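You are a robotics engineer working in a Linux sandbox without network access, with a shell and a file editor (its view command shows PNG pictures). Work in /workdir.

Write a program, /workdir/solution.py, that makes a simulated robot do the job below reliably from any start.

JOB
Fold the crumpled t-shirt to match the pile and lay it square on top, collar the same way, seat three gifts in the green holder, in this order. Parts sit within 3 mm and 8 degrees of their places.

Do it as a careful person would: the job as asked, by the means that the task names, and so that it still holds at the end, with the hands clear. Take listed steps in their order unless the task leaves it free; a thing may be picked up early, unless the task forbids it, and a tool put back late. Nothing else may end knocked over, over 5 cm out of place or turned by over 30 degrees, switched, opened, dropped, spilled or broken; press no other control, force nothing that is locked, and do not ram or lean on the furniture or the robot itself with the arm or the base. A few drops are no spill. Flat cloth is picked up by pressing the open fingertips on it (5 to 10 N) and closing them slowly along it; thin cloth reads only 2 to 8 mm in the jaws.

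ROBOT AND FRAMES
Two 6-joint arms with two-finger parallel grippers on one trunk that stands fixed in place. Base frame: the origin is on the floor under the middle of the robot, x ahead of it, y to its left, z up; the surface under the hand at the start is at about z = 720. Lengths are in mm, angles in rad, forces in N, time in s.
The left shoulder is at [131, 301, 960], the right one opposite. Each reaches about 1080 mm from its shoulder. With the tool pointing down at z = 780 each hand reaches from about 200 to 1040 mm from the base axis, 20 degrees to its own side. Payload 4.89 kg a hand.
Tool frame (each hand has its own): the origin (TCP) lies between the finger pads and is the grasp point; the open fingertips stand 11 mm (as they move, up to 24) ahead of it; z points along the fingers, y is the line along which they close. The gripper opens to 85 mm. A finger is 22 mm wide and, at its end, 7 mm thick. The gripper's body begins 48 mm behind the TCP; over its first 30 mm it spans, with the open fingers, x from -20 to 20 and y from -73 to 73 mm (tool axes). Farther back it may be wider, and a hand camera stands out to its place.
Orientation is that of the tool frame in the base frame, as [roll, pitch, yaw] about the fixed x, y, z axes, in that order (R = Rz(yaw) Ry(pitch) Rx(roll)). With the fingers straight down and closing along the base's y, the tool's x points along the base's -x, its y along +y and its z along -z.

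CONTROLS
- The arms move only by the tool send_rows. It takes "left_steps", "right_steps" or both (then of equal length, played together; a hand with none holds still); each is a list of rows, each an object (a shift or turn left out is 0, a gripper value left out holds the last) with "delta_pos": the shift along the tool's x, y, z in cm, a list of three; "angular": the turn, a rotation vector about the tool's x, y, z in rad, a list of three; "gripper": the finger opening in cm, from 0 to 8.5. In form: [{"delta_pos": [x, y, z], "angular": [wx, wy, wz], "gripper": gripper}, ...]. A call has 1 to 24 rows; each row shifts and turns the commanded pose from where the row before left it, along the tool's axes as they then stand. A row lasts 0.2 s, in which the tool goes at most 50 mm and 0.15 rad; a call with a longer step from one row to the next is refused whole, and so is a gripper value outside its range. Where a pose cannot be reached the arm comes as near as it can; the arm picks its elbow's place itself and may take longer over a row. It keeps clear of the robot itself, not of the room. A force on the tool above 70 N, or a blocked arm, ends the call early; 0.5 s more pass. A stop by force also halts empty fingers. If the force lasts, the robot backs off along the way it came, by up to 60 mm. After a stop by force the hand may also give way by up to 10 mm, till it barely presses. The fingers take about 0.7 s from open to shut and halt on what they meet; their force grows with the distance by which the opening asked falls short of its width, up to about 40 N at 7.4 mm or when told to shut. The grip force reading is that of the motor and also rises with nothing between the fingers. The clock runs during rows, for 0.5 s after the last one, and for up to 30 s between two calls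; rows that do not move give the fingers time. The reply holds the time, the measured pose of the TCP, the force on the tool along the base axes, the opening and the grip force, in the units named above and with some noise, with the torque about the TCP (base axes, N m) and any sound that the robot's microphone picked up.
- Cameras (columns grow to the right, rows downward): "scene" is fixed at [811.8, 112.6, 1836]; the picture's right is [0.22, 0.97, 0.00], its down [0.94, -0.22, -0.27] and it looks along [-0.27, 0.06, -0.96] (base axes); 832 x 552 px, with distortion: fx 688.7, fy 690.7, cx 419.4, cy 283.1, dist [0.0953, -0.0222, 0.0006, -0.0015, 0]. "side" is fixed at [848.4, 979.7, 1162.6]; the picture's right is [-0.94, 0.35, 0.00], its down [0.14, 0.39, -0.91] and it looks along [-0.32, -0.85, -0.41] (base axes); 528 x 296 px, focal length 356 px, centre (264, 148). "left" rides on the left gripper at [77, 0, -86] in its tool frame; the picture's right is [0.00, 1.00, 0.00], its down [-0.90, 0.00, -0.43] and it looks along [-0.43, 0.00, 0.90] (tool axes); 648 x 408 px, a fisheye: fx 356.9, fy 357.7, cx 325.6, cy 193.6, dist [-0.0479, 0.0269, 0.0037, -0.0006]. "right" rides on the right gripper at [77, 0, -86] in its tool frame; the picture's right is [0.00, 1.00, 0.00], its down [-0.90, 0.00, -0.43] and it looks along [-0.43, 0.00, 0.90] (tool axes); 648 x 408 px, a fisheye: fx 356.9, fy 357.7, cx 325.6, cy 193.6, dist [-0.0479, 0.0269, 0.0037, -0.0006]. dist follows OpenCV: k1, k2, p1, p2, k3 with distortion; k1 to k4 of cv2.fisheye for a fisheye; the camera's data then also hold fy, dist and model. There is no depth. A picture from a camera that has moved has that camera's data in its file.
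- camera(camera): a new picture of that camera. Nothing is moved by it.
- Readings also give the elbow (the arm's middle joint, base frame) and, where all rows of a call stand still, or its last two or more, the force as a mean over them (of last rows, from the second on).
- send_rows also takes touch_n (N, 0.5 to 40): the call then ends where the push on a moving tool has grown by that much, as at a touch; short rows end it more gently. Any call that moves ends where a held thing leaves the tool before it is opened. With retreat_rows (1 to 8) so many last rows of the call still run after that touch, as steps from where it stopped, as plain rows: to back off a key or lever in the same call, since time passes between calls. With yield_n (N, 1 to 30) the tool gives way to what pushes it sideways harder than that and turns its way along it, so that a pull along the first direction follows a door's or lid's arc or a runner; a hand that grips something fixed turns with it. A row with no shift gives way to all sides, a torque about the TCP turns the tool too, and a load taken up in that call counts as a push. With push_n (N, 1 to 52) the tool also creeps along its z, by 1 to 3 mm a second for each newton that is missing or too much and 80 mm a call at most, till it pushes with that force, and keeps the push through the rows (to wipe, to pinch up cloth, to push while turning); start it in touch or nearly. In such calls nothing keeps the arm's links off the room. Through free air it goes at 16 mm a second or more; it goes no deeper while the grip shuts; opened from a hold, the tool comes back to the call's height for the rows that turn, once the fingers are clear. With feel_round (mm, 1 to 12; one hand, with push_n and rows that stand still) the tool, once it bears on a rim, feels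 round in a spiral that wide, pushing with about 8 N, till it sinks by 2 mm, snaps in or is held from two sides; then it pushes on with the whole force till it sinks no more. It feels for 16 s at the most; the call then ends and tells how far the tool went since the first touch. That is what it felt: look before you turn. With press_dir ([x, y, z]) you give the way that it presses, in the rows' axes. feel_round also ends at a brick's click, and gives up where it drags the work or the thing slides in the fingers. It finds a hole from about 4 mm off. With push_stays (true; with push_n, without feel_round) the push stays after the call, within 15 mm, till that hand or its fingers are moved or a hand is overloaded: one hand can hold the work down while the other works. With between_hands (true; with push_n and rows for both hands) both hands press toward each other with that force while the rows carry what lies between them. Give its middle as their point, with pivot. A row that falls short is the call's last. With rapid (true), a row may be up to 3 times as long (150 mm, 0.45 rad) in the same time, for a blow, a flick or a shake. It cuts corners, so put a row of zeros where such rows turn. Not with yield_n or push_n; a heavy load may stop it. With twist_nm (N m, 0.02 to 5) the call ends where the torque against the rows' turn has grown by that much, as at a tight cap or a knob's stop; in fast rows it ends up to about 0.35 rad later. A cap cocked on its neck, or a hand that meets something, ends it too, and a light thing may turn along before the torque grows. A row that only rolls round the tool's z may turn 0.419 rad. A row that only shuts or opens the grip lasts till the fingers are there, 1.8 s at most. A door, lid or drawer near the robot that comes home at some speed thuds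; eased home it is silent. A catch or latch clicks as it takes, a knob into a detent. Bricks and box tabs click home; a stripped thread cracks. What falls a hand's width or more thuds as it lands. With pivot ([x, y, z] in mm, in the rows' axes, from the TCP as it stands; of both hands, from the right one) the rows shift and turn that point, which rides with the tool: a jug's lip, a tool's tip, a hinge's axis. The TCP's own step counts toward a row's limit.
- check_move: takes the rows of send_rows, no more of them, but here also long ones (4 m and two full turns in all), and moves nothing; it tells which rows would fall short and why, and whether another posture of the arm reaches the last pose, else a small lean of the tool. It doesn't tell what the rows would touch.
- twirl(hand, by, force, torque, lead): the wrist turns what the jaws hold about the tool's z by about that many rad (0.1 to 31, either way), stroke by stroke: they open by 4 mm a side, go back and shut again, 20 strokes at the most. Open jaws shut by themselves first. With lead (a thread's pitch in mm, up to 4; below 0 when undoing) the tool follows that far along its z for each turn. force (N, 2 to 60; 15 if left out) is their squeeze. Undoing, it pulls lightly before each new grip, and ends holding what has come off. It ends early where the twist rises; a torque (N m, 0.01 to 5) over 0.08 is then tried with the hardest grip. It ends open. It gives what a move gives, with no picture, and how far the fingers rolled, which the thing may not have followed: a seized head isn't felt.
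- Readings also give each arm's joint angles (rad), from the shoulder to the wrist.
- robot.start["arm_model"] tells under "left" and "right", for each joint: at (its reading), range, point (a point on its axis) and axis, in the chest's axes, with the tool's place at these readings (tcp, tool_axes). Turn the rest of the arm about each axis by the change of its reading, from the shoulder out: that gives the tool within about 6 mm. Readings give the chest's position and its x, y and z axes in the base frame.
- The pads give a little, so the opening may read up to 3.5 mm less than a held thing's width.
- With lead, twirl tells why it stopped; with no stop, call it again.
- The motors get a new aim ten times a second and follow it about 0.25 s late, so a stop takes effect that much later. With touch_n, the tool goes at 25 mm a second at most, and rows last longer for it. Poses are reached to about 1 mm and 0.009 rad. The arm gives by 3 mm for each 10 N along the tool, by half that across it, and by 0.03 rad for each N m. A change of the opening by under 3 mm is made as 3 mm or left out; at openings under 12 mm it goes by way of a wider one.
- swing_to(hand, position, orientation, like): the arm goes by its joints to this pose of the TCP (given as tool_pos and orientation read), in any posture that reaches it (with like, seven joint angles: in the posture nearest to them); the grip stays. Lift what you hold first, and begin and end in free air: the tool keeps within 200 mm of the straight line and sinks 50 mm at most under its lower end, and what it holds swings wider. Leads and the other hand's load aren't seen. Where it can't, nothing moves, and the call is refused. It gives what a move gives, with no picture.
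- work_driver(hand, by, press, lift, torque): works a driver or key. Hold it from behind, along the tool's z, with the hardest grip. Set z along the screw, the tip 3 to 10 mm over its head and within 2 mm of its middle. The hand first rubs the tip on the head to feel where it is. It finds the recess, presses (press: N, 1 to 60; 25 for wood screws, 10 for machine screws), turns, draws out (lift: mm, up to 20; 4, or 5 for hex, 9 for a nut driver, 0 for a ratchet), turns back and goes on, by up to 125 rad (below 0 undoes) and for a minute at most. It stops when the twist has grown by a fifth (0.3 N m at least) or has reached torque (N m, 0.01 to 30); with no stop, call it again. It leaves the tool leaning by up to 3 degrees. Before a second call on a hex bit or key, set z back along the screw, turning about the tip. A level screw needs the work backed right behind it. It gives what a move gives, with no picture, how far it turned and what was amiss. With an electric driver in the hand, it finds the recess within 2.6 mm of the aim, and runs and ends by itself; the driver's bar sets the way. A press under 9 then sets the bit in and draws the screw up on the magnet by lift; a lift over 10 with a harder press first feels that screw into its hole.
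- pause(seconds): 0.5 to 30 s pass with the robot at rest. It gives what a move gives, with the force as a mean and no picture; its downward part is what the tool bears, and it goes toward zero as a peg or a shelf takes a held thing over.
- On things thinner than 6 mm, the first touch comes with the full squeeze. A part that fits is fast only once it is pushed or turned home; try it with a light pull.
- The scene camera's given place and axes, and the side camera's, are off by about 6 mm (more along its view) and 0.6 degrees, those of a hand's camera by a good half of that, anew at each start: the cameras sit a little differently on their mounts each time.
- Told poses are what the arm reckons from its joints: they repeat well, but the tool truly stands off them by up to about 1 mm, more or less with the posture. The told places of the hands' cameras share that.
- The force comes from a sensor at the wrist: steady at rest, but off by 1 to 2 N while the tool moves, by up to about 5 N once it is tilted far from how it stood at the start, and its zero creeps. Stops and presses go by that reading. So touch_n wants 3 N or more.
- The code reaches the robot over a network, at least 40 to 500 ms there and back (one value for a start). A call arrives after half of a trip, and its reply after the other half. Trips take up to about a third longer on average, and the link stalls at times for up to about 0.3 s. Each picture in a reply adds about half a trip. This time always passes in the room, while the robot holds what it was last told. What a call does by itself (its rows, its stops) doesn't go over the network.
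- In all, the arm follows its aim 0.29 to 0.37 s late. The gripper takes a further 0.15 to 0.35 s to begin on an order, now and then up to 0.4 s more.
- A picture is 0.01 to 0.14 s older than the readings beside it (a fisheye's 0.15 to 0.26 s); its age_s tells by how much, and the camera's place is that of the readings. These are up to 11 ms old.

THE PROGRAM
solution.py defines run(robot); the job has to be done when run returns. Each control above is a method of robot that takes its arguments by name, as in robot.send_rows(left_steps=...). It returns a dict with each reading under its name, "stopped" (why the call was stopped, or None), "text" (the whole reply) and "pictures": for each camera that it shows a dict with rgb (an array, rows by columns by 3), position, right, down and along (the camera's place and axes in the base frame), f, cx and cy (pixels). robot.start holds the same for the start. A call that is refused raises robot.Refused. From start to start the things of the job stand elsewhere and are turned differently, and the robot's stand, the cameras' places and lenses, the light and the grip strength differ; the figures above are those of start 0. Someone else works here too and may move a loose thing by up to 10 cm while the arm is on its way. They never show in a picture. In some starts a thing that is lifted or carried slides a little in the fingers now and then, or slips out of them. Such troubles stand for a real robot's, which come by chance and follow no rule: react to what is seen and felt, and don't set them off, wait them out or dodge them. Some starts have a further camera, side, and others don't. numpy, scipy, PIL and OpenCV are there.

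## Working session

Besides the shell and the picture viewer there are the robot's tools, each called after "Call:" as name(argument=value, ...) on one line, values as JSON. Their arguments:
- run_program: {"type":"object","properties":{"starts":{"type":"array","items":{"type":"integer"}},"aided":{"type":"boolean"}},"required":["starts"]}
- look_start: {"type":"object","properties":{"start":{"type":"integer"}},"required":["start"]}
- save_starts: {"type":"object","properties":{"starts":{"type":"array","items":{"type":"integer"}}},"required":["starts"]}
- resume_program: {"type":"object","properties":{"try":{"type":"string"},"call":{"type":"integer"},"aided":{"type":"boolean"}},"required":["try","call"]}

Start 0 reads:
clock: 0.0
left_tool_pos: [494.6, 522.9, 1060.4]
left_orientation: [3.142, 0.0, 3.142]
left_ft_force: [0.0, 0.0, 0.0]
left_wrist_torque: [0.0, 0.0, 0.0]
left_width: 85.3
left_grasp_force: 0.1
left_joint angles: [-0.538, -0.138, 0.0, 1.909, 1.773, 1.571, -0.538]
left_elbow: [14.3, 383.9, 1380.9]
right_tool_pos: [559.7, 6.1, 976.5]
right_orientation: [3.141, 0.0, -3.141]
right_ft_force: [0.0, 0.0, 0.0]
right_wrist_torque: [0.0, 0.0, 0.0]
right_width: 85.3
right_grasp_force: 0.1
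right_joint angles: [0.501, 0.419, 0.0, 1.489, 1.908, 1.571, 0.499]
right_elbow: [209.1, -330.9, 1348.1]
chest position: [-0.1, -0.0, 959.9]
chest axes: [[1.0, 0.0, 0.0], [0.0, 1.0, 0.0], [0.0, 0.0, 1.0]]
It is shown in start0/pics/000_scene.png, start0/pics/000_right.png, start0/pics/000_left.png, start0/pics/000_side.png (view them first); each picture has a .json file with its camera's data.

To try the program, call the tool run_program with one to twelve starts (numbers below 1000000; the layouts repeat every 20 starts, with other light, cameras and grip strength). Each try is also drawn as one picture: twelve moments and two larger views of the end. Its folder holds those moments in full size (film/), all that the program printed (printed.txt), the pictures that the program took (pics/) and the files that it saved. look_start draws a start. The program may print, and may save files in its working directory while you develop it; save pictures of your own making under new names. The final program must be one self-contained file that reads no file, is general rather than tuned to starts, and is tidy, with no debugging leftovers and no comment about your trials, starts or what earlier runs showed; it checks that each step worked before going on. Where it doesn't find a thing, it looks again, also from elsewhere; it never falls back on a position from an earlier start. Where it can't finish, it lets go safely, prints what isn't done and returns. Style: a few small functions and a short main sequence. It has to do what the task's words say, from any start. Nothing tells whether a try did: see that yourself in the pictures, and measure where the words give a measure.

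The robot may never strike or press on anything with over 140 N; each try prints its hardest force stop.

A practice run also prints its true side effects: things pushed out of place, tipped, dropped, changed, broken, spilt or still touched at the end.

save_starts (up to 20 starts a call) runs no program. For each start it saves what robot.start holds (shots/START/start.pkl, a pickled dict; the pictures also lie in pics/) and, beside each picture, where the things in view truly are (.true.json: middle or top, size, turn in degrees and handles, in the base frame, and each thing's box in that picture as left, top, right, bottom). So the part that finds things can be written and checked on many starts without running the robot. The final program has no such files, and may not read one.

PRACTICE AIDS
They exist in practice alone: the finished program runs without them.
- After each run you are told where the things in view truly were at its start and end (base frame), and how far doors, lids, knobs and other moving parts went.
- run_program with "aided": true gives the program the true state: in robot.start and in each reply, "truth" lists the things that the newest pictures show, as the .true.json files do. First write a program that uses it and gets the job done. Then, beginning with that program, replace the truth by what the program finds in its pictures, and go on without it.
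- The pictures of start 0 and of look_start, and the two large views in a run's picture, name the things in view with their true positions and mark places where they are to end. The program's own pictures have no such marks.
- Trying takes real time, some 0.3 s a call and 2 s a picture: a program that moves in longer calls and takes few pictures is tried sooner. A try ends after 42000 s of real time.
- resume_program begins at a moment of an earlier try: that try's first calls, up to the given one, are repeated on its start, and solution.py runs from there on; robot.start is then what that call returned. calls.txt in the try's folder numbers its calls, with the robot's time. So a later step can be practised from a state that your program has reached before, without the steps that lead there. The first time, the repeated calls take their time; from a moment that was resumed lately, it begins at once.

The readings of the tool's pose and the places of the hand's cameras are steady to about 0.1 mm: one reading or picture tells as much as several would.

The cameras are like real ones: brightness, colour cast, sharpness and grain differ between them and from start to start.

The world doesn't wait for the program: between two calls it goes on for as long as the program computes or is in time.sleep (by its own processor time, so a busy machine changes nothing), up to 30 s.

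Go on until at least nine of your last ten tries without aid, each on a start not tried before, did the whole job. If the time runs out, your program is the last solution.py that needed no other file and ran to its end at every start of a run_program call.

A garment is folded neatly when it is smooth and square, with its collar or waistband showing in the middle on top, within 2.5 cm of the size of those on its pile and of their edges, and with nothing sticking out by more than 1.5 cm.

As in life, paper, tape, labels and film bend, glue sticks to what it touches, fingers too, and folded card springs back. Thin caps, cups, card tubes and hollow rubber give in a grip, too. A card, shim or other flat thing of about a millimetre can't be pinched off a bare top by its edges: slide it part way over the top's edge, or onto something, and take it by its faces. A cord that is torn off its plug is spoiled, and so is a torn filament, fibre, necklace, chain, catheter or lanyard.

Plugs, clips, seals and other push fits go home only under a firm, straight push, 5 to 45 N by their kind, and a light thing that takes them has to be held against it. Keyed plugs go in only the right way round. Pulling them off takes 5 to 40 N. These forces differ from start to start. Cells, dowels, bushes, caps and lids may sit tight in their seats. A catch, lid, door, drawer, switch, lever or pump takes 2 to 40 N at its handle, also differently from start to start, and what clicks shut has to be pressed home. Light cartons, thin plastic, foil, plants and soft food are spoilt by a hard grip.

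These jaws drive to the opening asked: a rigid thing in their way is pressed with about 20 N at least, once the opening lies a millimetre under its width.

```bash
cd /workdir; ls -laR . | head -50; cat start0/pics/*.json; nproc; free -g; python3 -c "import numpy, scipy, cv2, PIL; print(numpy.__version__, scipy.__version__, cv2.__version__)"; pip list 2>/dev/null
```

```text
.:
total 16
drwxr-xr-x  4 agent agent 4096 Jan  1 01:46 .
drwxr-xr-x 22 root  root  4096 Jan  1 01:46 ..
drwxr-xr-x  2 agent agent 4096 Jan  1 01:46 pics
drwxr-xr-x  3 agent agent 4096 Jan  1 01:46 start0

./pics:
total 8
drwxr-xr-x 2 agent agent 4096 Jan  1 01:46 .
drwxr-xr-x 4 agent agent 4096 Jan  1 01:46 ..

./start0:
total 12
drwxr-xr-x 3 agent agent 4096 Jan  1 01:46 .
drwxr-xr-x 4 agent agent 4096 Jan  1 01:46 ..
drwxr-xr-x 2 agent agent 4096 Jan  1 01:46 pics

./start0/pics:
total 1556
drwxr-xr-x 2 agent agent   4096 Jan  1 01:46 .
drwxr-xr-x 3 agent agent   4096 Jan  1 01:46 ..
-rw-r--r-- 1 agent agent    265 Jan  1  1970 000_left.json
-rw-r--r-- 1 agent agent 382840 Jan  1  1970 000_left.png
-rw-r--r-- 1 agent agent    266 Jan  1  1970 000_right.json
-rw-r--r-- 1 agent agent 322451 Jan  1  1970 000_right.png
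-rw-r--r-- 1 agent agent    274 Jan  1  1970 000_scene.json
-rw-r--r-- 1 agent agent 594007 Jan  1  1970 000_scene.png
-rw-r--r-- 1 agent agent    195 Jan  1  1970 000_side.json
-rw-r--r-- 1 agent agent 258075 Jan  1  1970 000_side.png
{"position": [417.3, 523.1, 1146.1], "right": [-0.0, 1.0, 0.0003], "down": [0.9024, -0.0, 0.4307], "along": [0.4307, 0.0003, -0.9024], "f": 356.9, "cx": 325.6, "cy": 193.6, "fy": 357.7, "dist": [-0.0479, 0.0269, 0.0037, -0.0006], "model": "fisheye", "age_s": 0.174}{"position": [483.1, 5.7, 1062.5], "right": [-0.0004, 1.0, 0.0003], "down": [0.9025, 0.0001, 0.4309], "along": [0.4309, 0.0004, -0.9025], "f": 356.9, "cx": 325.6, "cy": 193.6, "fy": 357.7, "dist": [-0.0479, 0.0269, 0.0037, -0.0006], "model": "fisheye", "age_s": 0.2}{"position": [811.8, 112.6, 1836.0], "right": [0.2245, 0.9745, 0.0], "down": [0.9372, -0.2159, -0.2739], "along": [-0.2669, 0.0615, -0.9618], "f": 688.7, "cx": 419.4, "cy": 283.1, "fy": 690.7, "dist": [0.0953, -0.0222, 0.0006, -0.0015, 0], "model": "radial", "age_s": 0.103}{"position": [848.4, 979.7, 1162.6], "right": [-0.9373, 0.3487, 0.0], "down": [0.1445, 0.3884, -0.9101], "along": [-0.3173, -0.853, -0.4144], "f": 355.9, "cx": 264.0, "cy": 148.0, "age_s": 0.105}2
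               total        used        free      shared  buff/cache   available
Mem:               3           0           3           0           0           3
Swap:              0           0           0
2.3.5 1.16.1 4.12.0
```

View /workdir/start0/pics/000_scene.png

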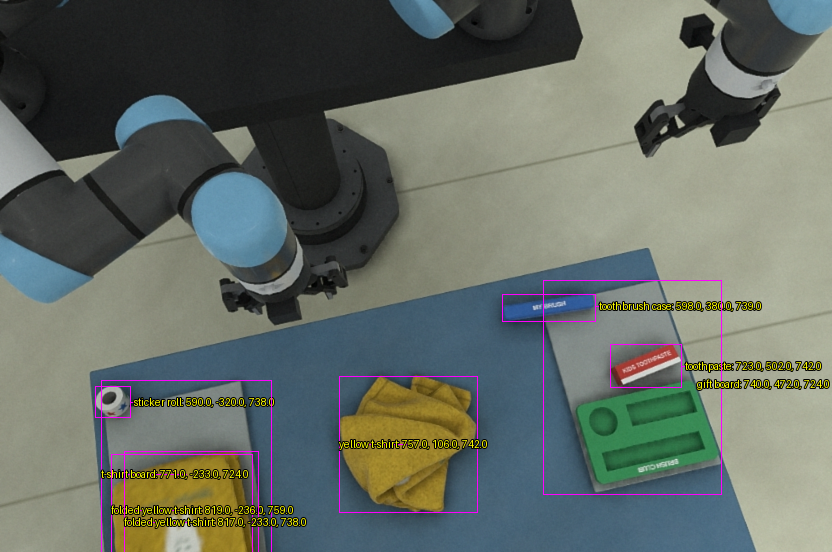

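View /workdir/start0/pics/000_right.png

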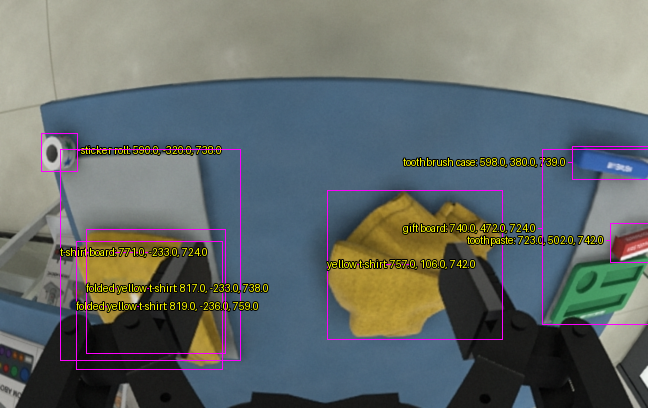

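View /workdir/start0/pics/000_left.png

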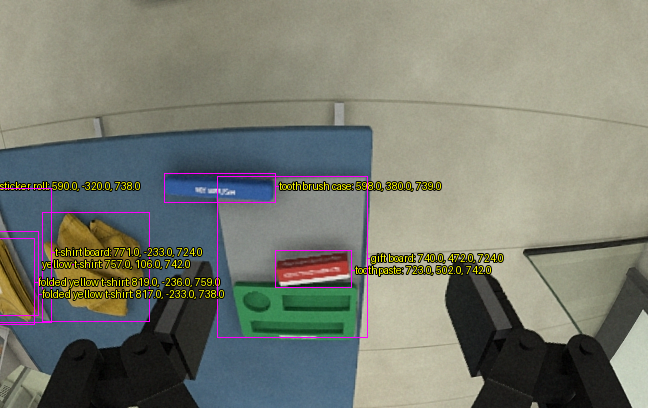

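View /workdir/start0/pics/000_side.png

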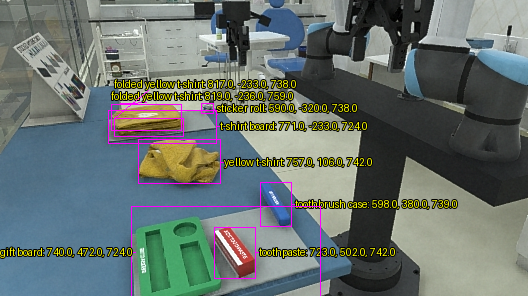

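Call:
save_starts(starts=[0,1,2,3,4,5,6,7,8,9,10,11,12,13,14,15,16,17,18,19])

```text
shots/0: start.pkl, pics/000_scene.true.json, pics/000_right.true.json, pics/000_left.true.json, pics/000_side.true.json
shots/1: start.pkl, pics/000_scene.true.json, pics/000_right.true.json, pics/000_left.true.json, pics/000_side.true.json
shots/2: start.pkl, pics/000_scene.true.json, pics/000_right.true.json, pics/000_left.true.json, pics/000_side.true.json
shots/3: start.pkl, pics/000_scene.true.json, pics/000_right.true.json, pics/000_left.true.json, pics/000_side.true.json
shots/4: start.pkl, pics/000_scene.true.json, pics/000_right.true.json, pics/000_left.true.json, pics/000_side.true.json
shots/5: start.pkl, pics/000_scene.true.json, pics/000_right.true.json, pics/000_left.true.json, pics/000_side.true.json
shots/6: start.pkl, pics/000_scene.true.json, pics/000_right.true.json, pics/000_left.true.json, pics/000_side.true.json
shots/7: start.pkl, pics/000_scene.true.json, pics/000_right.true.json, pics/000_left.true.json, pics/000_side.true.json
shots/8: start.pkl, pics/000_scene.true.json, pics/000_right.true.json, pics/000_left.true.json, pics/000_side.true.json
shots/9: start.pkl, pics/000_scene.true.json, pics/000_right.true.json, pics/000_left.true.json, pics/000_side.true.json
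shots/10: start.pkl, pics/000_scene.true.json, pics/000_right.true.json, pics/000_left.true.json, pics/000_side.true.json
shots/11: start.pkl, pics/000_scene.true.json, pics/000_right.true.json, pics/000_left.true.json, pics/000_side.true.json
shots/12: start.pkl, pics/000_scene.true.json, pics/000_right.true.json, pics/000_left.true.json, pics/000_side.true.json
shots/13: start.pkl, pics/000_scene.true.json, pics/000_right.true.json, pics/000_left.true.json, pics/000_side.true.json
shots/14: start.pkl, pics/000_scene.true.json, pics/000_right.true.json, pics/000_left.true.json, pics/000_side.true.json
shots/15: start.pkl, pics/000_scene.true.json, pics/000_right.true.json, pics/000_left.true.json, pics/000_side.true.json
shots/16: start.pkl, pics/000_scene.true.json, pics/000_right.true.json, pics/000_left.true.json, pics/000_side.true.json
shots/17: start.pkl, pics/000_scene.true.json, pics/000_right.true.json, pics/000_left.true.json, pics/000_side.true.json
shots/18: start.pkl, pics/000_scene.true.json, pics/000_right.true.json, pics/000_left.true.json, pics/000_side.true.json
shots/19: start.pkl, pics/000_scene.true.json, pics/000_right.true.json, pics/000_left.true.json, pics/000_side.true.json
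```

```bash
cd /workdir; ls shots/0 shots/0/pics; cat shots/0/pics/000_scene.true.json; echo; python3 -c "
import pickle
s=pickle.load(open('shots/0/start.pkl','rb'))
for k,v in s.items():
    if k=='pictures':
        for c,p in v.items(): print(c,{a:(b if a!='rgb' else b.shape) for a,b in p.items()})
    else: print(k,v)
"
```

```text
shots/0:
pics
start.pkl

shots/0/pics:
000_left.json
000_left.png
000_left.true.json
000_right.json
000_right.png
000_right.true.json
000_scene.json
000_scene.png
000_scene.true.json
000_side.json
000_side.png
000_side.true.json
{"time_s": 0.0, "things": [{"name": "yellow t-shirt", "centre": [757.0, 106.0, 742.0], "corners": [[760.0, 11.0, 736.0], [863.0, 137.0, 730.0], [701.0, 222.0, 725.0], [646.0, 88.0, 735.0]], "top_z": 785.0, "own_corners": [[706.0, 83.0, 723.0], [761.0, 112.0, 722.0], [790.0, 44.0, 721.0], [713.0, 221.0, 721.0]], "lies_open": 0.22, "neck": [802.0, 141.0, 722.0], "box": [339, 376, 477, 512]}, {"name": "toothbrush case", "centre": [598.0, 380.0, 739.0], "size": [150.0, 24.0, 22.0], "yaw": 86.0, "tilt": 0, "foot_top_z": [728.0, 750.0], "box": [502, 294, 595, 321]}, {"name": "toothpaste", "centre": [723.0, 502.0, 742.0], "size": [100.0, 30.0, 28.0], "yaw": 99.0, "tilt": 0, "foot_top_z": [728.0, 756.0], "box": [610, 344, 681, 387]}, {"name": "sticker roll", "centre": [590.0, -320.0, 738.0], "size": [40.0, 40.0, 26.0], "yaw": 52.0, "tilt": 17, "foot_top_z": [718.0, 759.0], "box": [95, 386, 130, 417]}, {"name": "t-shirt board", "centre": [771.0, -233.0, 724.0], "size": [210.0, 340.0, 8.0], "yaw": -90.0, "tilt": 0, "foot_top_z": [720.0, 728.0], "box": [101, 380, 271, 572]}, {"name": "folded yellow t-shirt", "centre": [819.0, -236.0, 759.0], "size": [189.0, 229.0, 21.0], "yaw": -89.0, "tilt": 0, "foot_top_z": [749.0, 770.0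], "box": [111, 454, 252, 571]}, {"name": "gift board", "centre": [740.0, 472.0, 724.0], "size": [200.0, 300.0, 8.0], "yaw": -90.0, "tilt": 0, "foot_top_z": [720.0, 728.0], "box": [543, 280, 721, 494]}, {"name": "folded yellow t-shirt", "centre": [817.0, -233.0, 738.0], "size": [189.0, 229.0, 21.0], "yaw": -91.0, "tilt": 0, "foot_top_z": [726.0, 750.0], "box": [124, 451, 258, 571]}]}
stopped None
text clock: 0.0
left_tool_pos: [494.6, 522.9, 1060.4]
left_orientation: [3.142, 0.0, 3.142]
left_ft_force: [0.0, 0.0, 0.0]
left_wrist_torque: [0.0, 0.0, 0.0]
left_width: 85.3
left_grasp_force: 0.1
left_joint angles: [-0.538, -0.138, 0.0, 1.909, 1.773, 1.571, -0.538]
left_elbow: [14.3, 383.9, 1380.9]
right_tool_pos: [559.7, 6.1, 976.5]
right_orientation: [3.141, 0.0, -3.141]
right_ft_force: [0.0, 0.0, 0.0]
right_wrist_torque: [0.0, 0.0, 0.0]
right_width: 85.3
right_grasp_force: 0.1
right_joint angles: [0.501, 0.419, 0.0, 1.489, 1.908, 1.571, 0.499]
right_elbow: [209.1, -330.9, 1348.1]
chest position: [-0.1, -0.0, 959.9]
chest axes: [[1.0, 0.0, 0.0], [0.0, 1.0, 0.0], [0.0, 0.0, 1.0]]
clock 0.0
left_tool_pos [494.6, 522.9, 1060.4]
left_orientation [3.142, 0.0, 3.142]
left_ft_force [0.0, 0.0, 0.0]
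left_wrist_torque [0.0, 0.0, 0.0]
left_width 85.3
left_grasp_force 0.1
left_joint angles [-0.538, -0.138, 0.0, 1.909, 1.773, 1.571, -0.538]
left_elbow [14.3, 383.9, 1380.9]
right_tool_pos [559.7, 6.1, 976.5]
right_orientation [3.141, 0.0, -3.141]
right_ft_force [0.0, 0.0, 0.0]
right_wrist_torque [0.0, 0.0, 0.0]
right_width 85.3
right_grasp_force 0.1
right_joint angles [0.501, 0.419, 0.0, 1.489, 1.908, 1.571, 0.499]
right_elbow [209.1, -330.9, 1348.1]
chest position [-0.1, -0.0, 959.9]
chest axes [[1.0, 0.0, 0.0], [0.0, 1.0, 0.0], [0.0, 0.0, 1.0]]
scene {'position': array([ 811.8,  112.6, 1836. ]), 'right': array([0.2245, 0.9745, 0.    ]), 'down': array([ 0.9372, -0.2159, -0.2739]), 'along': array([-0.2669,  0.0615, -0.9618]), 'f': 688.7, 'cx': 419.4, 'cy': 283.1, 'fy': 690.7, 'dist': array([ 0.0953, -0.0222,  0.0006, -0.0015,  0.    ]), 'model': 'radial', 'age_s': 0.103, 'rgb': (552, 832, 3)}
right {'position': array([ 483.1,    5.7, 1062.5]), 'right': array([-4.e-04,  1.e+00,  3.e-04]), 'down': array([9.025e-01, 1.000e-04, 4.309e-01]), 'along': array([ 4.309e-01,  4.000e-04, -9.025e-01]), 'f': 356.9, 'cx': 325.6, 'cy': 193.6, 'fy': 357.7, 'dist': array([-0.0479,  0.0269,  0.0037, -0.0006]), 'model': 'fisheye', 'age_s': 0.2, 'rgb': (408, 648, 3)}
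left {'position': array([ 417.3,  523.1, 1146.1]), 'right': array([-0.e+00,  1.e+00,  3.e-04]), 'down': array([ 0.9024, -0.    ,  0.4307]), 'along': array([ 4.307e-01,  3.000e-04, -9.024e-01]), 'f': 356.9, 'cx': 325.6, 'cy': 193.6, 'fy': 357.7, 'dist': array([-0.0479,  0.0269,  0.0037, -0.0006]), 'model': 'fisheye', 'age_s': 0.174, 'rgb': (408, 648, 3)}
side {'position': array([ 848.4,  979.7, 1162.6]), 'right': array([-0.9373,  0.3487,  0.    ]), 'down': array([ 0.1445,  0.3884, -0.9101]), 'along': array([-0.3173, -0.853 , -0.4144]), 'f': 355.9, 'cx': 264.0, 'cy': 148.0, 'age_s': 0.105, 'rgb': (296, 528, 3)}
arm_model {'left': {'at': [-0.53721, -0.13701, 0.0, 1.90991, 1.77308, 1.57062, -0.53704], 'range': [[-2.96706, 2.96706], [-1.65806, 1.95477], [0.0, 0.0], [0.03491, 2.86234], [-1.15192, 4.76475], [-2.96706, 2.96706], [-3.05433, 3.05433]], 'point': [[60.0, 420.0, 0.0], [130.6, 301.4, 0.0], [130.6, 301.4, 0.0], [13.7, 384.3, 421.0], [343.6, 580.8, 342.3], [408.6, 471.7, 342.3], [494.6, 522.9, 242.4]], 'axis': [[0.0, 0.0, -1.0], [-0.5118, 0.8591, 0.0], [0.0, 0.0, 0.0], [-0.5118, 0.8591, 0.0], [0.5118, -0.8591, 0.0], [0.8591, 0.5118, 0.0003], [-0.0004, 0.0001, 1.0]], 'slides': [False, False, False, False, False, False, False], 'tcp': [494.6, 522.9, 100.3], 'tool_axes': [[-1.0, -0.0002, -0.0004], [-0.0002, 1.0, -0.0001], [0.0004, -0.0001, -1.0]]}, 'right': {'at': [0.50056, 0.41958, 0.0, 1.48842, 1.90834, 1.57097, 0.49986], 'range': [[-2.96706, 2.96706], [-1.65806, 1.95477], [0.0, 0.0], [0.03491, 2.86234], [-1.15192, 4.76475], [-2.96706, 2.96706], [-3.05433, 3.05433]], 'point': [[60.0, -420.0, 0.0], [-6.2, -298.9, 0.0], [-6.2, -298.9, 0.0], [208.5, -330.8, 388.1], [533.1, -153.2, 258.4], [472.1, -41.8, 258.4], [559.9, 6.2, 158.4]], 'axis': [[0.0, 0.0, 1.0], [-0.4799, 0.8773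, 0.0], [0.0, 0.0, 0.0], [-0.4799, 0.8773, 0.0], [0.4799, -0.8773, 0.0], [-0.8773, -0.4799, -0.0002], [0.0003, -0.0001, -1.0]], 'slides': [False, False, False, False, False, False, False], 'tcp': [559.9, 6.2, 16.4], 'tool_axes': [[-1.0, -0.0007, -0.0003], [-0.0007, 1.0, -0.0001], [0.0003, -0.0001, -1.0]]}}
```

```bash
cd /workdir; mkdir -p dev view; cat > dev/mont.py <<'E'
import pickle,cv2,numpy as np,json
for g in range(5):
    ims=[]
    for i in range(g*4,g*4+4):
        s=pickle.load(open(f'shots/{i}/start.pkl','rb'))
        im=s['pictures']['scene']['rgb'][:,:,::-1].copy()
        cv2.putText(im,str(i),(10,30),0,1,(0,0,255),2)
        ims.append(im)
    H=max(i.shape[0] for i in ims);W=max(i.shape[1] for i in ims)
    ims=[cv2.copyMakeBorder(i,0,H-i.shape[0],0,W-i.shape[1],0) for i in ims]
    cv2.imwrite(f'view/m{g}.png',np.vstack([np.hstack(ims[:2]),np.hstack(ims[2:])]))
for i in range(20):
    s=pickle.load(open(f'shots/{i}/start.pkl','rb'))
    print(i,s['chest position'],s['left_tool_pos'],s['right_tool_pos'],s['pictures']['scene']['position'],s['pictures']['scene']['f'],s['pictures']['scene']['rgb'].shape,list(s['pictures']))
    seen={}
    for c in s['pictures']:
        for t in json.load(open(f'shots/{i}/pics/000_{c}.true.json'))['things']:
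            seen[(t['name'],tuple(t['centre']))]=t
    for k in sorted(seen):
        t=seen[k]; print('    ',t['name'],t['centre'],t.get('size'),t.get('yaw'),t.get('tilt'),t.get('foot_top_z'),t.get('lies_open',''),t.get('top_z',''))
E
python3 dev/mont.py
```

```text
0 [-0.1, -0.0, 959.9] [494.6, 522.9, 1060.4] [559.7, 6.1, 976.5] [ 811.8  112.6 1836. ] 688.7 (552, 832, 3) ['scene', 'right', 'left', 'side']
     folded yellow t-shirt [817.0, -233.0, 738.0] [189.0, 229.0, 21.0] -91.0 0 [726.0, 750.0]  
     folded yellow t-shirt [819.0, -236.0, 759.0] [189.0, 229.0, 21.0] -89.0 0 [749.0, 770.0]  
     gift board [740.0, 472.0, 724.0] [200.0, 300.0, 8.0] -90.0 0 [720.0, 728.0]  
     sticker roll [590.0, -320.0, 738.0] [40.0, 40.0, 26.0] 52.0 17 [718.0, 759.0]  
     t-shirt board [771.0, -233.0, 724.0] [210.0, 340.0, 8.0] -90.0 0 [720.0, 728.0]  
     toothbrush case [598.0, 380.0, 739.0] [150.0, 24.0, 22.0] 86.0 0 [728.0, 750.0]  
     toothpaste [723.0, 502.0, 742.0] [100.0, 30.0, 28.0] 99.0 0 [728.0, 756.0]  
     yellow t-shirt [757.0, 106.0, 742.0] None None None None 0.22 785.0
1 [-0.1, 0.2, 960.0] [500.3, 355.6, 1035.3] [554.8, -76.6, 1016.9] [ 729.8 -190.3 2088.1] 742.8 (552, 832, 3) ['scene', 'right', 'left', 'side']
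     gift board [640.0, 272.0, 724.0] [200.0, 300.0, 8.0] -90.0 0 [720.0, 728.0]  
     gift holder [720.0, 272.0, 735.0] [190.0, 120.0, 14.0] -90.0 0 [728.0, 742.0]  
     sticker roll [489.0, -342.0, 741.0] [40.0, 40.0, 26.0] -156.0 0 [728.0, 754.0]  
     toothbrush case [494.0, 244.0, 739.0] [150.0, 24.0, 22.0] -91.0 0 [728.0, 750.0]  
     toothpaste [588.0, 321.0, 742.0] [100.0, 30.0, 28.0] 13.0 0 [728.0, 756.0]  
     yellow t-shirt [657.0, -94.0, 742.0] None None None None 0.22 785.0
2 [-0.0, 0.1, 960.1] [573.3, 376.5, 1038.3] [627.9, -136.4, 996.2] [ 255.9  156.3 1722.1] 643.5 (552, 832, 3) ['scene', 'right', 'left', 'side']
     folded yellow t-shirt [764.0, -318.0, 738.0] [189.0, 229.0, 21.0] -80.0 0 [726.0, 750.0]  
     folded yellow t-shirt [765.0, -328.0, 759.0] [189.0, 229.0, 21.0] -77.0 0 [749.0, 770.0]  
     gift board [690.0, 322.0, 724.0] [200.0, 300.0, 8.0] -90.0 0 [720.0, 728.0]  
     gift holder [770.0, 322.0, 735.0] [190.0, 120.0, 14.0] -90.0 0 [728.0, 742.0]  
     sticker roll [540.0, -294.0, 741.0] [40.0, 40.0, 26.0] -86.0 0 [728.0, 754.0]  
     t-shirt board [718.0, -334.0, 724.0] [210.0, 340.0, 8.0] -78.0 0 [720.0, 728.0]  
     toothbrush case [580.0, 322.0, 739.0] [150.0, 24.0, 22.0] -90.0 0 [728.0, 750.0]  
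     toothpaste [513.0, 248.0, 734.0] [100.0, 30.0, 28.0] -99.0 0 [720.0, 748.0]  
     yellow t-shirt [707.0, -45.0, 742.0] None None None None 0.22 785.0
3 [-0.1, -0.0, 960.1] [563.5, 380.6, 1056.5] [559.8, -29.4, 990.7] [ 620.7  -26.  1813.2] 458.5 (552, 832, 3) ['scene', 'right', 'left', 'side']
     folded yellow t-shirt [811.0, -288.0, 738.0] [189.0, 229.0, 21.0] -91.0 0 [726.0, 750.0]  
     folded yellow t-shirt [813.0, -292.0, 759.0] [189.0, 229.0, 21.0] -88.0 0 [749.0, 770.0]  
     gift board [690.0, 372.0, 724.0] [200.0, 300.0, 8.0] -90.0 0 [720.0, 728.0]  
     gift holder [770.0, 372.0, 735.0] [190.0, 120.0, 14.0] -90.0 0 [728.0, 742.0]  
     sticker roll [603.0, -353.0, 741.0] [40.0, 40.0, 26.0] 119.0 0 [728.0, 754.0]  
     t-shirt board [765.0, -289.0, 724.0] [210.0, 340.0, 8.0] -89.0 0 [720.0, 728.0]  
     toothbrush case [520.0, 326.0, 736.0] [150.0, 24.0, 22.0] -109.0 8 [720.0, 752.0]  
     toothpaste [645.0, 372.0, 742.0] [100.0, 30.0, 28.0] -90.0 0 [728.0, 756.0]  
     yellow t-shirt [707.0, 6.0, 742.0] None None None None 0.22 785.0
4 [-0.4, -0.1, 960.0] [588.9, 480.5, 1006.9] [559.3, -33.7, 973.7] [ 625.1  145.9 1782.4] 465.0 (552, 832, 3) ['scene', 'right', 'left', 'side']
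     folded yellow t-shirt [805.0, -312.0, 738.0] [189.0, 229.0, 21.0] -83.0 0 [726.0, 750.0]  
     folded yellow t-shirt [806.0, -322.0, 759.0] [189.0, 229.0, 21.0] -80.0 0 [749.0, 770.0]  
     gift board [740.0, 372.0, 724.0] [200.0, 300.0, 8.0] -90.0 0 [720.0, 728.0]  
     gift holder [820.0, 372.0, 735.0] [190.0, 120.0, 14.0] -90.0 0 [728.0, 742.0]  
     sticker roll [570.0, -279.0, 739.0] [40.0, 40.0, 26.0] 18.0 19 [719.0, 758.0]  
     t-shirt board [758.0, -326.0, 724.0] [210.0, 340.0, 8.0] -81.0 0 [720.0, 728.0]  
     toothbrush case [595.0, 351.0, 739.0] [150.0, 24.0, 22.0] -89.0 0 [728.0, 750.0]  
     toothpaste [684.0, 381.0, 742.0] [100.0, 30.0, 28.0] 78.0 0 [728.0, 756.0]  
     yellow t-shirt [757.0, 6.0, 742.0] None None None None 0.22 785.0
5 [-0.1, 0.1, 960.0] [394.8, 478.5, 1027.2] [560.4, -9.0, 1016.7] [ 653.4   19.4 1759.2] 466.2 (552, 832, 3) ['scene', 'right', 'left', 'side']
     folded yellow t-shirt [799.0, -222.0, 738.0] [189.0, 229.0, 21.0] -90.0 0 [726.0, 750.0]  
     folded yellow t-shirt [801.0, -226.0, 759.0] [189.0, 229.0, 21.0] -88.0 0 [749.0, 770.0]  
     gift board [640.0, 472.0, 724.0] [200.0, 300.0, 8.0] -90.0 0 [720.0, 728.0]  
     gift holder [720.0, 472.0, 735.0] [190.0, 120.0, 14.0] -90.0 0 [728.0, 742.0]  
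     sticker roll [602.0, -194.0, 741.0] [40.0, 40.0, 26.0] 124.0 0 [728.0, 754.0]  
     t-shirt board [753.0, -223.0, 724.0] [210.0, 340.0, 8.0] -89.0 0 [720.0, 728.0]  
     toothbrush case [476.0, 464.0, 737.0] [150.0, 24.0, 22.0] -117.0 8 [720.0, 754.0]  
     toothpaste [595.0, 472.0, 742.0] [100.0, 30.0, 28.0] -90.0 0 [728.0, 756.0]  
     yellow t-shirt [657.0, 106.0, 742.0] None None None None 0.22 785.0
6 [-0.2, -0.1, 960.1] [461.9, 375.3, 1007.3] [654.5, -151.5, 988.1] [ 807.2   36.9 1811.4] 714.2 (552, 832, 3) ['scene', 'right', 'left', 'side']
     folded yellow t-shirt [845.0, -251.0, 738.0] [189.0, 229.0, 21.0] -74.0 0 [726.0, 750.0]  
     folded yellow t-shirt [847.0, -258.0, 759.0] [189.0, 229.0, 21.0] -72.0 0 [749.0, 770.0]  
     gift board [740.0, 372.0, 724.0] [200.0, 300.0, 8.0] -90.0 0 [720.0, 728.0]  
     sticker roll [670.0, -379.0, 741.0] [40.0, 40.0, 26.0] 75.0 0 [728.0, 754.0]  
     t-shirt board [800.0, -269.0, 724.0] [210.0, 340.0, 8.0] -73.0 0 [720.0, 728.0]  
     toothbrush case [606.0, 458.0, 739.0] [150.0, 24.0, 22.0] -177.0 0 [728.0, 750.0]  
     toothpaste [695.0, 372.0, 742.0] [100.0, 30.0, 28.0] -90.0 0 [728.0, 756.0]  
     yellow t-shirt [757.0, 5.0, 742.0] None None None None 0.22 785.0
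7 [-0.1, 0.1, 959.9] [590.6, 387.9, 982.2] [544.8, -130.8, 1019.5] [ 691.8 -123.8 1732.4] 411.2 (552, 832, 3) ['scene', 'right', 'left', 'side']
     gift board [740.0, 322.0, 724.0] [200.0, 300.0, 8.0] -90.0 0 [720.0, 728.0]  
     gift holder [820.0, 322.0, 735.0] [190.0, 120.0, 14.0] -90.0 0 [728.0, 742.0]  
     sticker roll [635.0, -287.0, 741.0] [40.0, 40.0, 26.0] -2.0 0 [728.0, 754.0]  
     toothbrush case [603.0, 328.0, 739.0] [150.0, 24.0, 22.0] 108.0 0 [728.0, 750.0]  
     toothpaste [695.0, 322.0, 742.0] [100.0, 30.0, 28.0] -90.0 0 [728.0, 756.0]  
     yellow t-shirt [757.0, -45.0, 742.0] None None None None 0.22 785.0
8 [-0.2, 0.0, 960.1] [551.2, 471.9, 985.1] [558.2, -48.4, 1080.4] [ 317.7  231.7 1735.7] 695.1 (552, 832, 3) ['scene', 'right', 'left', 'side']
     gift board [740.0, 322.0, 724.0] [200.0, 300.0, 8.0] -90.0 0 [720.0, 728.0]  
     gift holder [820.0, 322.0, 735.0] [190.0, 120.0, 14.0] -90.0 0 [728.0, 742.0]  
     sticker roll [605.0, -307.0, 741.0] [40.0, 40.0, 26.0] 170.0 0 [728.0, 754.0]  
     toothbrush case [573.0, 293.0, 736.0] [150.0, 24.0, 22.0] -81.0 12 [720.0, 751.0]  
     toothpaste [665.0, 330.0, 742.0] [100.0, 30.0, 28.0] -109.0 0 [728.0, 756.0]  
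     yellow t-shirt [757.0, -45.0, 742.0] None None None None 0.22 785.0
9 [-0.1, 0.1, 960.1] [475.6, 403.7, 1071.1] [551.2, -102.5, 1019.4] [ 882.5  204.1 2071.1] 742.8 (552, 832, 3) ['scene', 'right', 'left', 'side']
     folded yellow t-shirt [788.0, -320.0, 738.0] [189.0, 229.0, 21.0] -90.0 0 [726.0, 750.0]  
     folded yellow t-shirt [789.0, -324.0, 759.0] [189.0, 229.0, 21.0] -87.0 0 [749.0, 770.0]  
     gift board [690.0, 322.0, 724.0] [200.0, 300.0, 8.0] -90.0 0 [720.0, 728.0]  
     sticker roll [598.0, -293.0, 741.0] [40.0, 40.0, 26.0] 2.0 0 [728.0, 754.0]  
     t-shirt board [741.0, -323.0, 724.0] [210.0, 340.0, 8.0] -88.0 0 [720.0, 728.0]  
     toothbrush case [558.0, 394.0, 739.0] [150.0, 24.0, 22.0] -12.0 0 [728.0, 750.0]  
     toothpaste [668.0, 365.0, 742.0] [100.0, 30.0, 28.0] 88.0 0 [728.0, 756.0]  
     yellow t-shirt [707.0, -45.0, 742.0] None None None None 0.22 785.0
10 [-0.1, 0.0, 960.0] [460.8, 396.6, 977.1] [557.3, 53.9, 1037.6] [ 689.3   49.  1827.5] 525.0 (552, 832, 3) ['scene', 'right', 'left', 'side']
     gift board [690.0, 472.0, 724.0] [200.0, 300.0, 8.0] -90.0 0 [720.0, 728.0]  
     gift holder [770.0, 472.0, 735.0] [190.0, 120.0, 14.0] -90.0 0 [728.0, 742.0]  
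     sticker roll [550.0, -320.0, 739.0] [40.0, 40.0, 26.0] 128.0 20 [717.0, 761.0]  
     toothbrush case [580.0, 472.0, 739.0] [150.0, 24.0, 22.0] -90.0 0 [728.0, 750.0]  
     toothpaste [645.0, 472.0, 742.0] [100.0, 30.0, 28.0] -90.0 0 [728.0, 756.0]  
     yellow t-shirt [707.0, 105.0, 742.0] None None None None 0.22 785.0
11 [-0.1, 0.0, 960.1] [632.9, 348.9, 1000.6] [644.1, -203.8, 1013.3] [ 332.6  154.5 1715.5] 617.6 (552, 832, 3) ['scene', 'right', 'left', 'side']
     folded yellow t-shirt [786.0, -442.0, 738.0] [189.0, 229.0, 21.0] -91.0 0 [726.0, 750.0]  
     folded yellow t-shirt [788.0, -445.0, 759.0] [189.0, 229.0, 21.0] -89.0 0 [749.0, 770.0]  
     gift board [740.0, 272.0, 724.0] [200.0, 300.0, 8.0] -90.0 0 [720.0, 728.0]  
     gift holder [820.0, 272.0, 735.0] [190.0, 120.0, 14.0] -90.0 0 [728.0, 742.0]  
     sticker roll [553.0, -352.0, 737.0] [40.0, 40.0, 26.0] 41.0 14 [718.0, 757.0]  
     t-shirt board [740.0, -442.0, 724.0] [210.0, 340.0, 8.0] -90.0 0 [720.0, 728.0]  
     toothbrush case [562.0, 295.0, 732.0] [150.0, 24.0, 22.0] -93.0 90 [720.0, 744.0]  
     toothpaste [695.0, 272.0, 742.0] [100.0, 30.0, 28.0] -90.0 0 [728.0, 756.0]  
     yellow t-shirt [757.0, -95.0, 742.0] None None None None 0.22 785.0
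12 [-0.0, 0.0, 959.9] [515.8, 575.7, 1053.6] [560.6, -2.8, 1024.5] [ 886.1  270.8 1714.5] 742.8 (552, 832, 3) ['scene', 'right', 'left', 'side']
     folded yellow t-shirt [796.0, -229.0, 759.0] [189.0, 229.0, 21.0] -85.0 0 [749.0, 770.0]  
     folded yellow t-shirt [797.0, -223.0, 738.0] [189.0, 229.0, 21.0] -88.0 0 [726.0, 750.0]  
     gift board [740.0, 472.0, 724.0] [200.0, 300.0, 8.0] -90.0 0 [720.0, 728.0]  
     sticker roll [589.0, -148.0, 741.0] [40.0, 40.0, 26.0] -167.0 0 [728.0, 754.0]  
     t-shirt board [748.0, -229.0, 724.0] [210.0, 340.0, 8.0] -87.0 0 [720.0, 728.0]  
     toothbrush case [605.0, 418.0, 739.0] [150.0, 24.0, 22.0] 103.0 0 [728.0, 750.0]  
     toothpaste [695.0, 472.0, 742.0] [100.0, 30.0, 28.0] -90.0 0 [728.0, 756.0]  
     yellow t-shirt [757.0, 106.0, 742.0] None None None None 0.22 785.0
13 [0.1, 0.1, 959.8] [560.9, 442.9, 1051.1] [550.4, -107.5, 994.7] [ 879.4 -108.  1803.6] 608.0 (552, 832, 3) ['scene', 'right', 'left', 'side']
     folded yellow t-shirt [798.0, -277.0, 738.0] [189.0, 229.0, 21.0] -72.0 0 [726.0, 750.0]  
     folded yellow t-shirt [801.0, -281.0, 759.0] [189.0, 229.0, 21.0] -70.0 0 [749.0, 770.0]  
     gift board [740.0, 372.0, 724.0] [200.0, 300.0, 8.0] -90.0 0 [720.0, 728.0]  
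     gift holder [820.0, 372.0, 735.0] [190.0, 120.0, 14.0] -90.0 0 [728.0, 742.0]  
     sticker roll [633.0, -420.0, 741.0] [40.0, 40.0, 26.0] 32.0 0 [728.0, 754.0]  
     t-shirt board [754.0, -294.0, 724.0] [210.0, 340.0, 8.0] -71.0 0 [720.0, 728.0]  
     toothbrush case [583.0, 347.0, 738.0] [150.0, 24.0, 22.0] -116.0 9 [720.0, 756.0]  
     toothpaste [708.0, 392.0, 742.0] [100.0, 30.0, 28.0] -70.0 0 [728.0, 756.0]  
     yellow t-shirt [757.0, 5.0, 742.0] None None None None 0.22 785.0
14 [0.1, -0.1, 960.0] [463.7, 439.2, 1017.3] [559.9, 20.2, 1026.0] [ 781.9   75.  1759.5] 605.7 (552, 832, 3) ['scene', 'right', 'left', 'side']
     folded yellow t-shirt [805.0, -155.0, 738.0] [189.0, 229.0, 21.0] -94.0 0 [726.0, 750.0]  
     folded yellow t-shirt [806.0, -157.0, 759.0] [189.0, 229.0, 21.0] -91.0 0 [749.0, 770.0]  
     gift board [690.0, 472.0, 724.0] [200.0, 300.0, 8.0] -90.0 0 [720.0, 728.0]  
     gift holder [770.0, 472.0, 735.0] [190.0, 120.0, 14.0] -90.0 0 [728.0, 742.0]  
     sticker roll [596.0, -223.0, 741.0] [40.0, 40.0, 26.0] 21.0 0 [728.0, 754.0]  
     t-shirt board [759.0, -152.0, 724.0] [210.0, 340.0, 8.0] -92.0 0 [720.0, 728.0]  
     toothbrush case [541.0, 488.0, 739.0] [150.0, 24.0, 22.0] 134.0 0 [728.0, 750.0]  
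     toothpaste [645.0, 472.0, 742.0] [100.0, 30.0, 28.0] -90.0 0 [728.0, 756.0]  
     yellow t-shirt [707.0, 105.0, 742.0] None None None None 0.22 785.0
15 [-0.1, 0.0, 960.1] [549.0, 345.7, 1064.5] [662.6, -143.3, 980.4] [ 933.  -254.3 2126.9] 742.8 (552, 832, 3) ['scene', 'right', 'left', 'side']
     folded yellow t-shirt [803.0, -317.0, 759.0] [189.0, 229.0, 21.0] -82.0 0 [749.0, 770.0]  
     folded yellow t-shirt [803.0, -309.0, 738.0] [189.0, 229.0, 21.0] -85.0 0 [726.0, 750.0]  
     gift board [740.0, 372.0, 724.0] [200.0, 300.0, 8.0] -90.0 0 [720.0, 728.0]  
     gift holder [820.0, 372.0, 735.0] [190.0, 120.0, 14.0] -90.0 0 [728.0, 742.0]  
     sticker roll [608.0, -427.0, 741.0] [40.0, 40.0, 26.0] -153.0 0 [728.0, 754.0]  
     t-shirt board [755.0, -320.0, 724.0] [210.0, 340.0, 8.0] -83.0 0 [720.0, 728.0]  
     toothbrush case [602.0, 399.0, 739.0] [150.0, 24.0, 22.0] -139.0 0 [728.0, 750.0]  
     toothpaste [695.0, 372.0, 742.0] [100.0, 30.0, 28.0] -90.0 0 [728.0, 756.0]  
     yellow t-shirt [757.0, 5.0, 742.0] None None None None 0.22 785.0
16 [-0.0, -0.0, 960.1] [589.3, 316.0, 1027.1] [596.9, -194.9, 996.1] [ 294.   -70.8 1756.4] 679.8 (552, 832, 3) ['scene', 'right', 'left', 'side']
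     folded yellow t-shirt [712.0, -441.0, 738.0] [189.0, 229.0, 21.0] -90.0 0 [726.0, 750.0]  
     folded yellow t-shirt [713.0, -445.0, 759.0] [189.0, 229.0, 21.0] -88.0 0 [749.0, 770.0]  
     gift board [640.0, 272.0, 724.0] [200.0, 300.0, 8.0] -90.0 0 [720.0, 728.0]  
     gift holder [720.0, 272.0, 735.0] [190.0, 120.0, 14.0] -90.0 0 [728.0, 742.0]  
     sticker roll [502.0, -349.0, 741.0] [40.0, 40.0, 26.0] 119.0 0 [728.0, 754.0]  
     t-shirt board [665.0, -443.0, 724.0] [210.0, 340.0, 8.0] -89.0 0 [720.0, 728.0]  
     toothbrush case [514.0, 253.0, 739.0] [150.0, 24.0, 22.0] 89.0 0 [728.0, 750.0]  
     toothpaste [596.0, 303.0, 742.0] [100.0, 30.0, 28.0] 116.0 0 [728.0, 756.0]  
     yellow t-shirt [657.0, -95.0, 742.0] None None None None 0.22 785.0
17 [-0.1, -0.0, 960.0] [527.6, 318.3, 1000.5] [553.6, -88.3, 1036.6] [ 252.4  184.9 1686.1] 659.5 (552, 832, 3) ['scene', 'right', 'left', 'side']
     gift board [640.0, 272.0, 724.0] [200.0, 300.0, 8.0] -90.0 0 [720.0, 728.0]  
     gift holder [720.0, 272.0, 735.0] [190.0, 120.0, 14.0] -90.0 0 [728.0, 742.0]  
     sticker roll [563.0, -315.0, 737.0] [40.0, 40.0, 26.0] -159.0 13 [718.0, 756.0]  
     toothbrush case [530.0, 272.0, 739.0] [150.0, 24.0, 22.0] -90.0 0 [728.0, 750.0]  
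     toothpaste [595.0, 272.0, 742.0] [100.0, 30.0, 28.0] -90.0 0 [728.0, 756.0]  
     yellow t-shirt [657.0, -95.0, 742.0] None None None None 0.22 785.0
18 [-0.0, -0.1, 960.0] [535.9, 519.9, 1053.9] [559.2, -42.7, 1025.1] [ 926.8  124.4 1701.8] 742.8 (552, 832, 3) ['scene', 'right', 'left', 'side']
     folded yellow t-shirt [827.0, -284.0, 759.0] [189.0, 229.0, 21.0] -83.0 0 [749.0, 770.0]  
     gift board [740.0, 422.0, 724.0] [200.0, 300.0, 8.0] -90.0 0 [720.0, 728.0]  
     gift holder [820.0, 422.0, 735.0] [190.0, 120.0, 14.0] -90.0 0 [728.0, 742.0]  
     sticker roll [621.0, -225.0, 741.0] [40.0, 40.0, 26.0] 163.0 0 [728.0, 754.0]  
     t-shirt board [779.0, -285.0, 724.0] [210.0, 340.0, 8.0] -85.0 0 [720.0, 728.0]  
     toothbrush case [574.0, 349.0, 736.0] [150.0, 24.0, 22.0] -102.0 11 [720.0, 752.0]  
     toothpaste [695.0, 422.0, 742.0] [100.0, 30.0, 28.0] -90.0 0 [728.0, 756.0]  
     yellow t-shirt [757.0, 55.0, 742.0] None None None None 0.22 785.0
19 [-0.3, 0.2, 960.0] [582.6, 425.4, 1073.9] [550.4, -106.0, 980.0] [ 591.6   81.5 1805.3] 726.9 (552, 832, 3) ['scene', 'right', 'left', 'side']
     gift board [740.0, 272.0, 724.0] [200.0, 300.0, 8.0] -90.0 0 [720.0, 728.0]  
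     gift holder [820.0, 272.0, 735.0] [190.0, 120.0, 14.0] -90.0 0 [728.0, 742.0]  
     sticker roll [642.0, -380.0, 741.0] [40.0, 40.0, 26.0] 49.0 0 [728.0, 754.0]  
     t-shirt board [807.0, -362.0, 724.0] [210.0, 340.0, 8.0] -80.0 0 [720.0, 728.0]  
     toothbrush case [596.0, 292.0, 739.0] [150.0, 24.0, 22.0] -47.0 0 [728.0, 750.0]  
     toothpaste [695.0, 272.0, 742.0] [100.0, 30.0, 28.0] -90.0 0 [728.0, 756.0]  
     yellow t-shirt [757.0, -95.0, 742.0] None None None None 0.22 785.0
```

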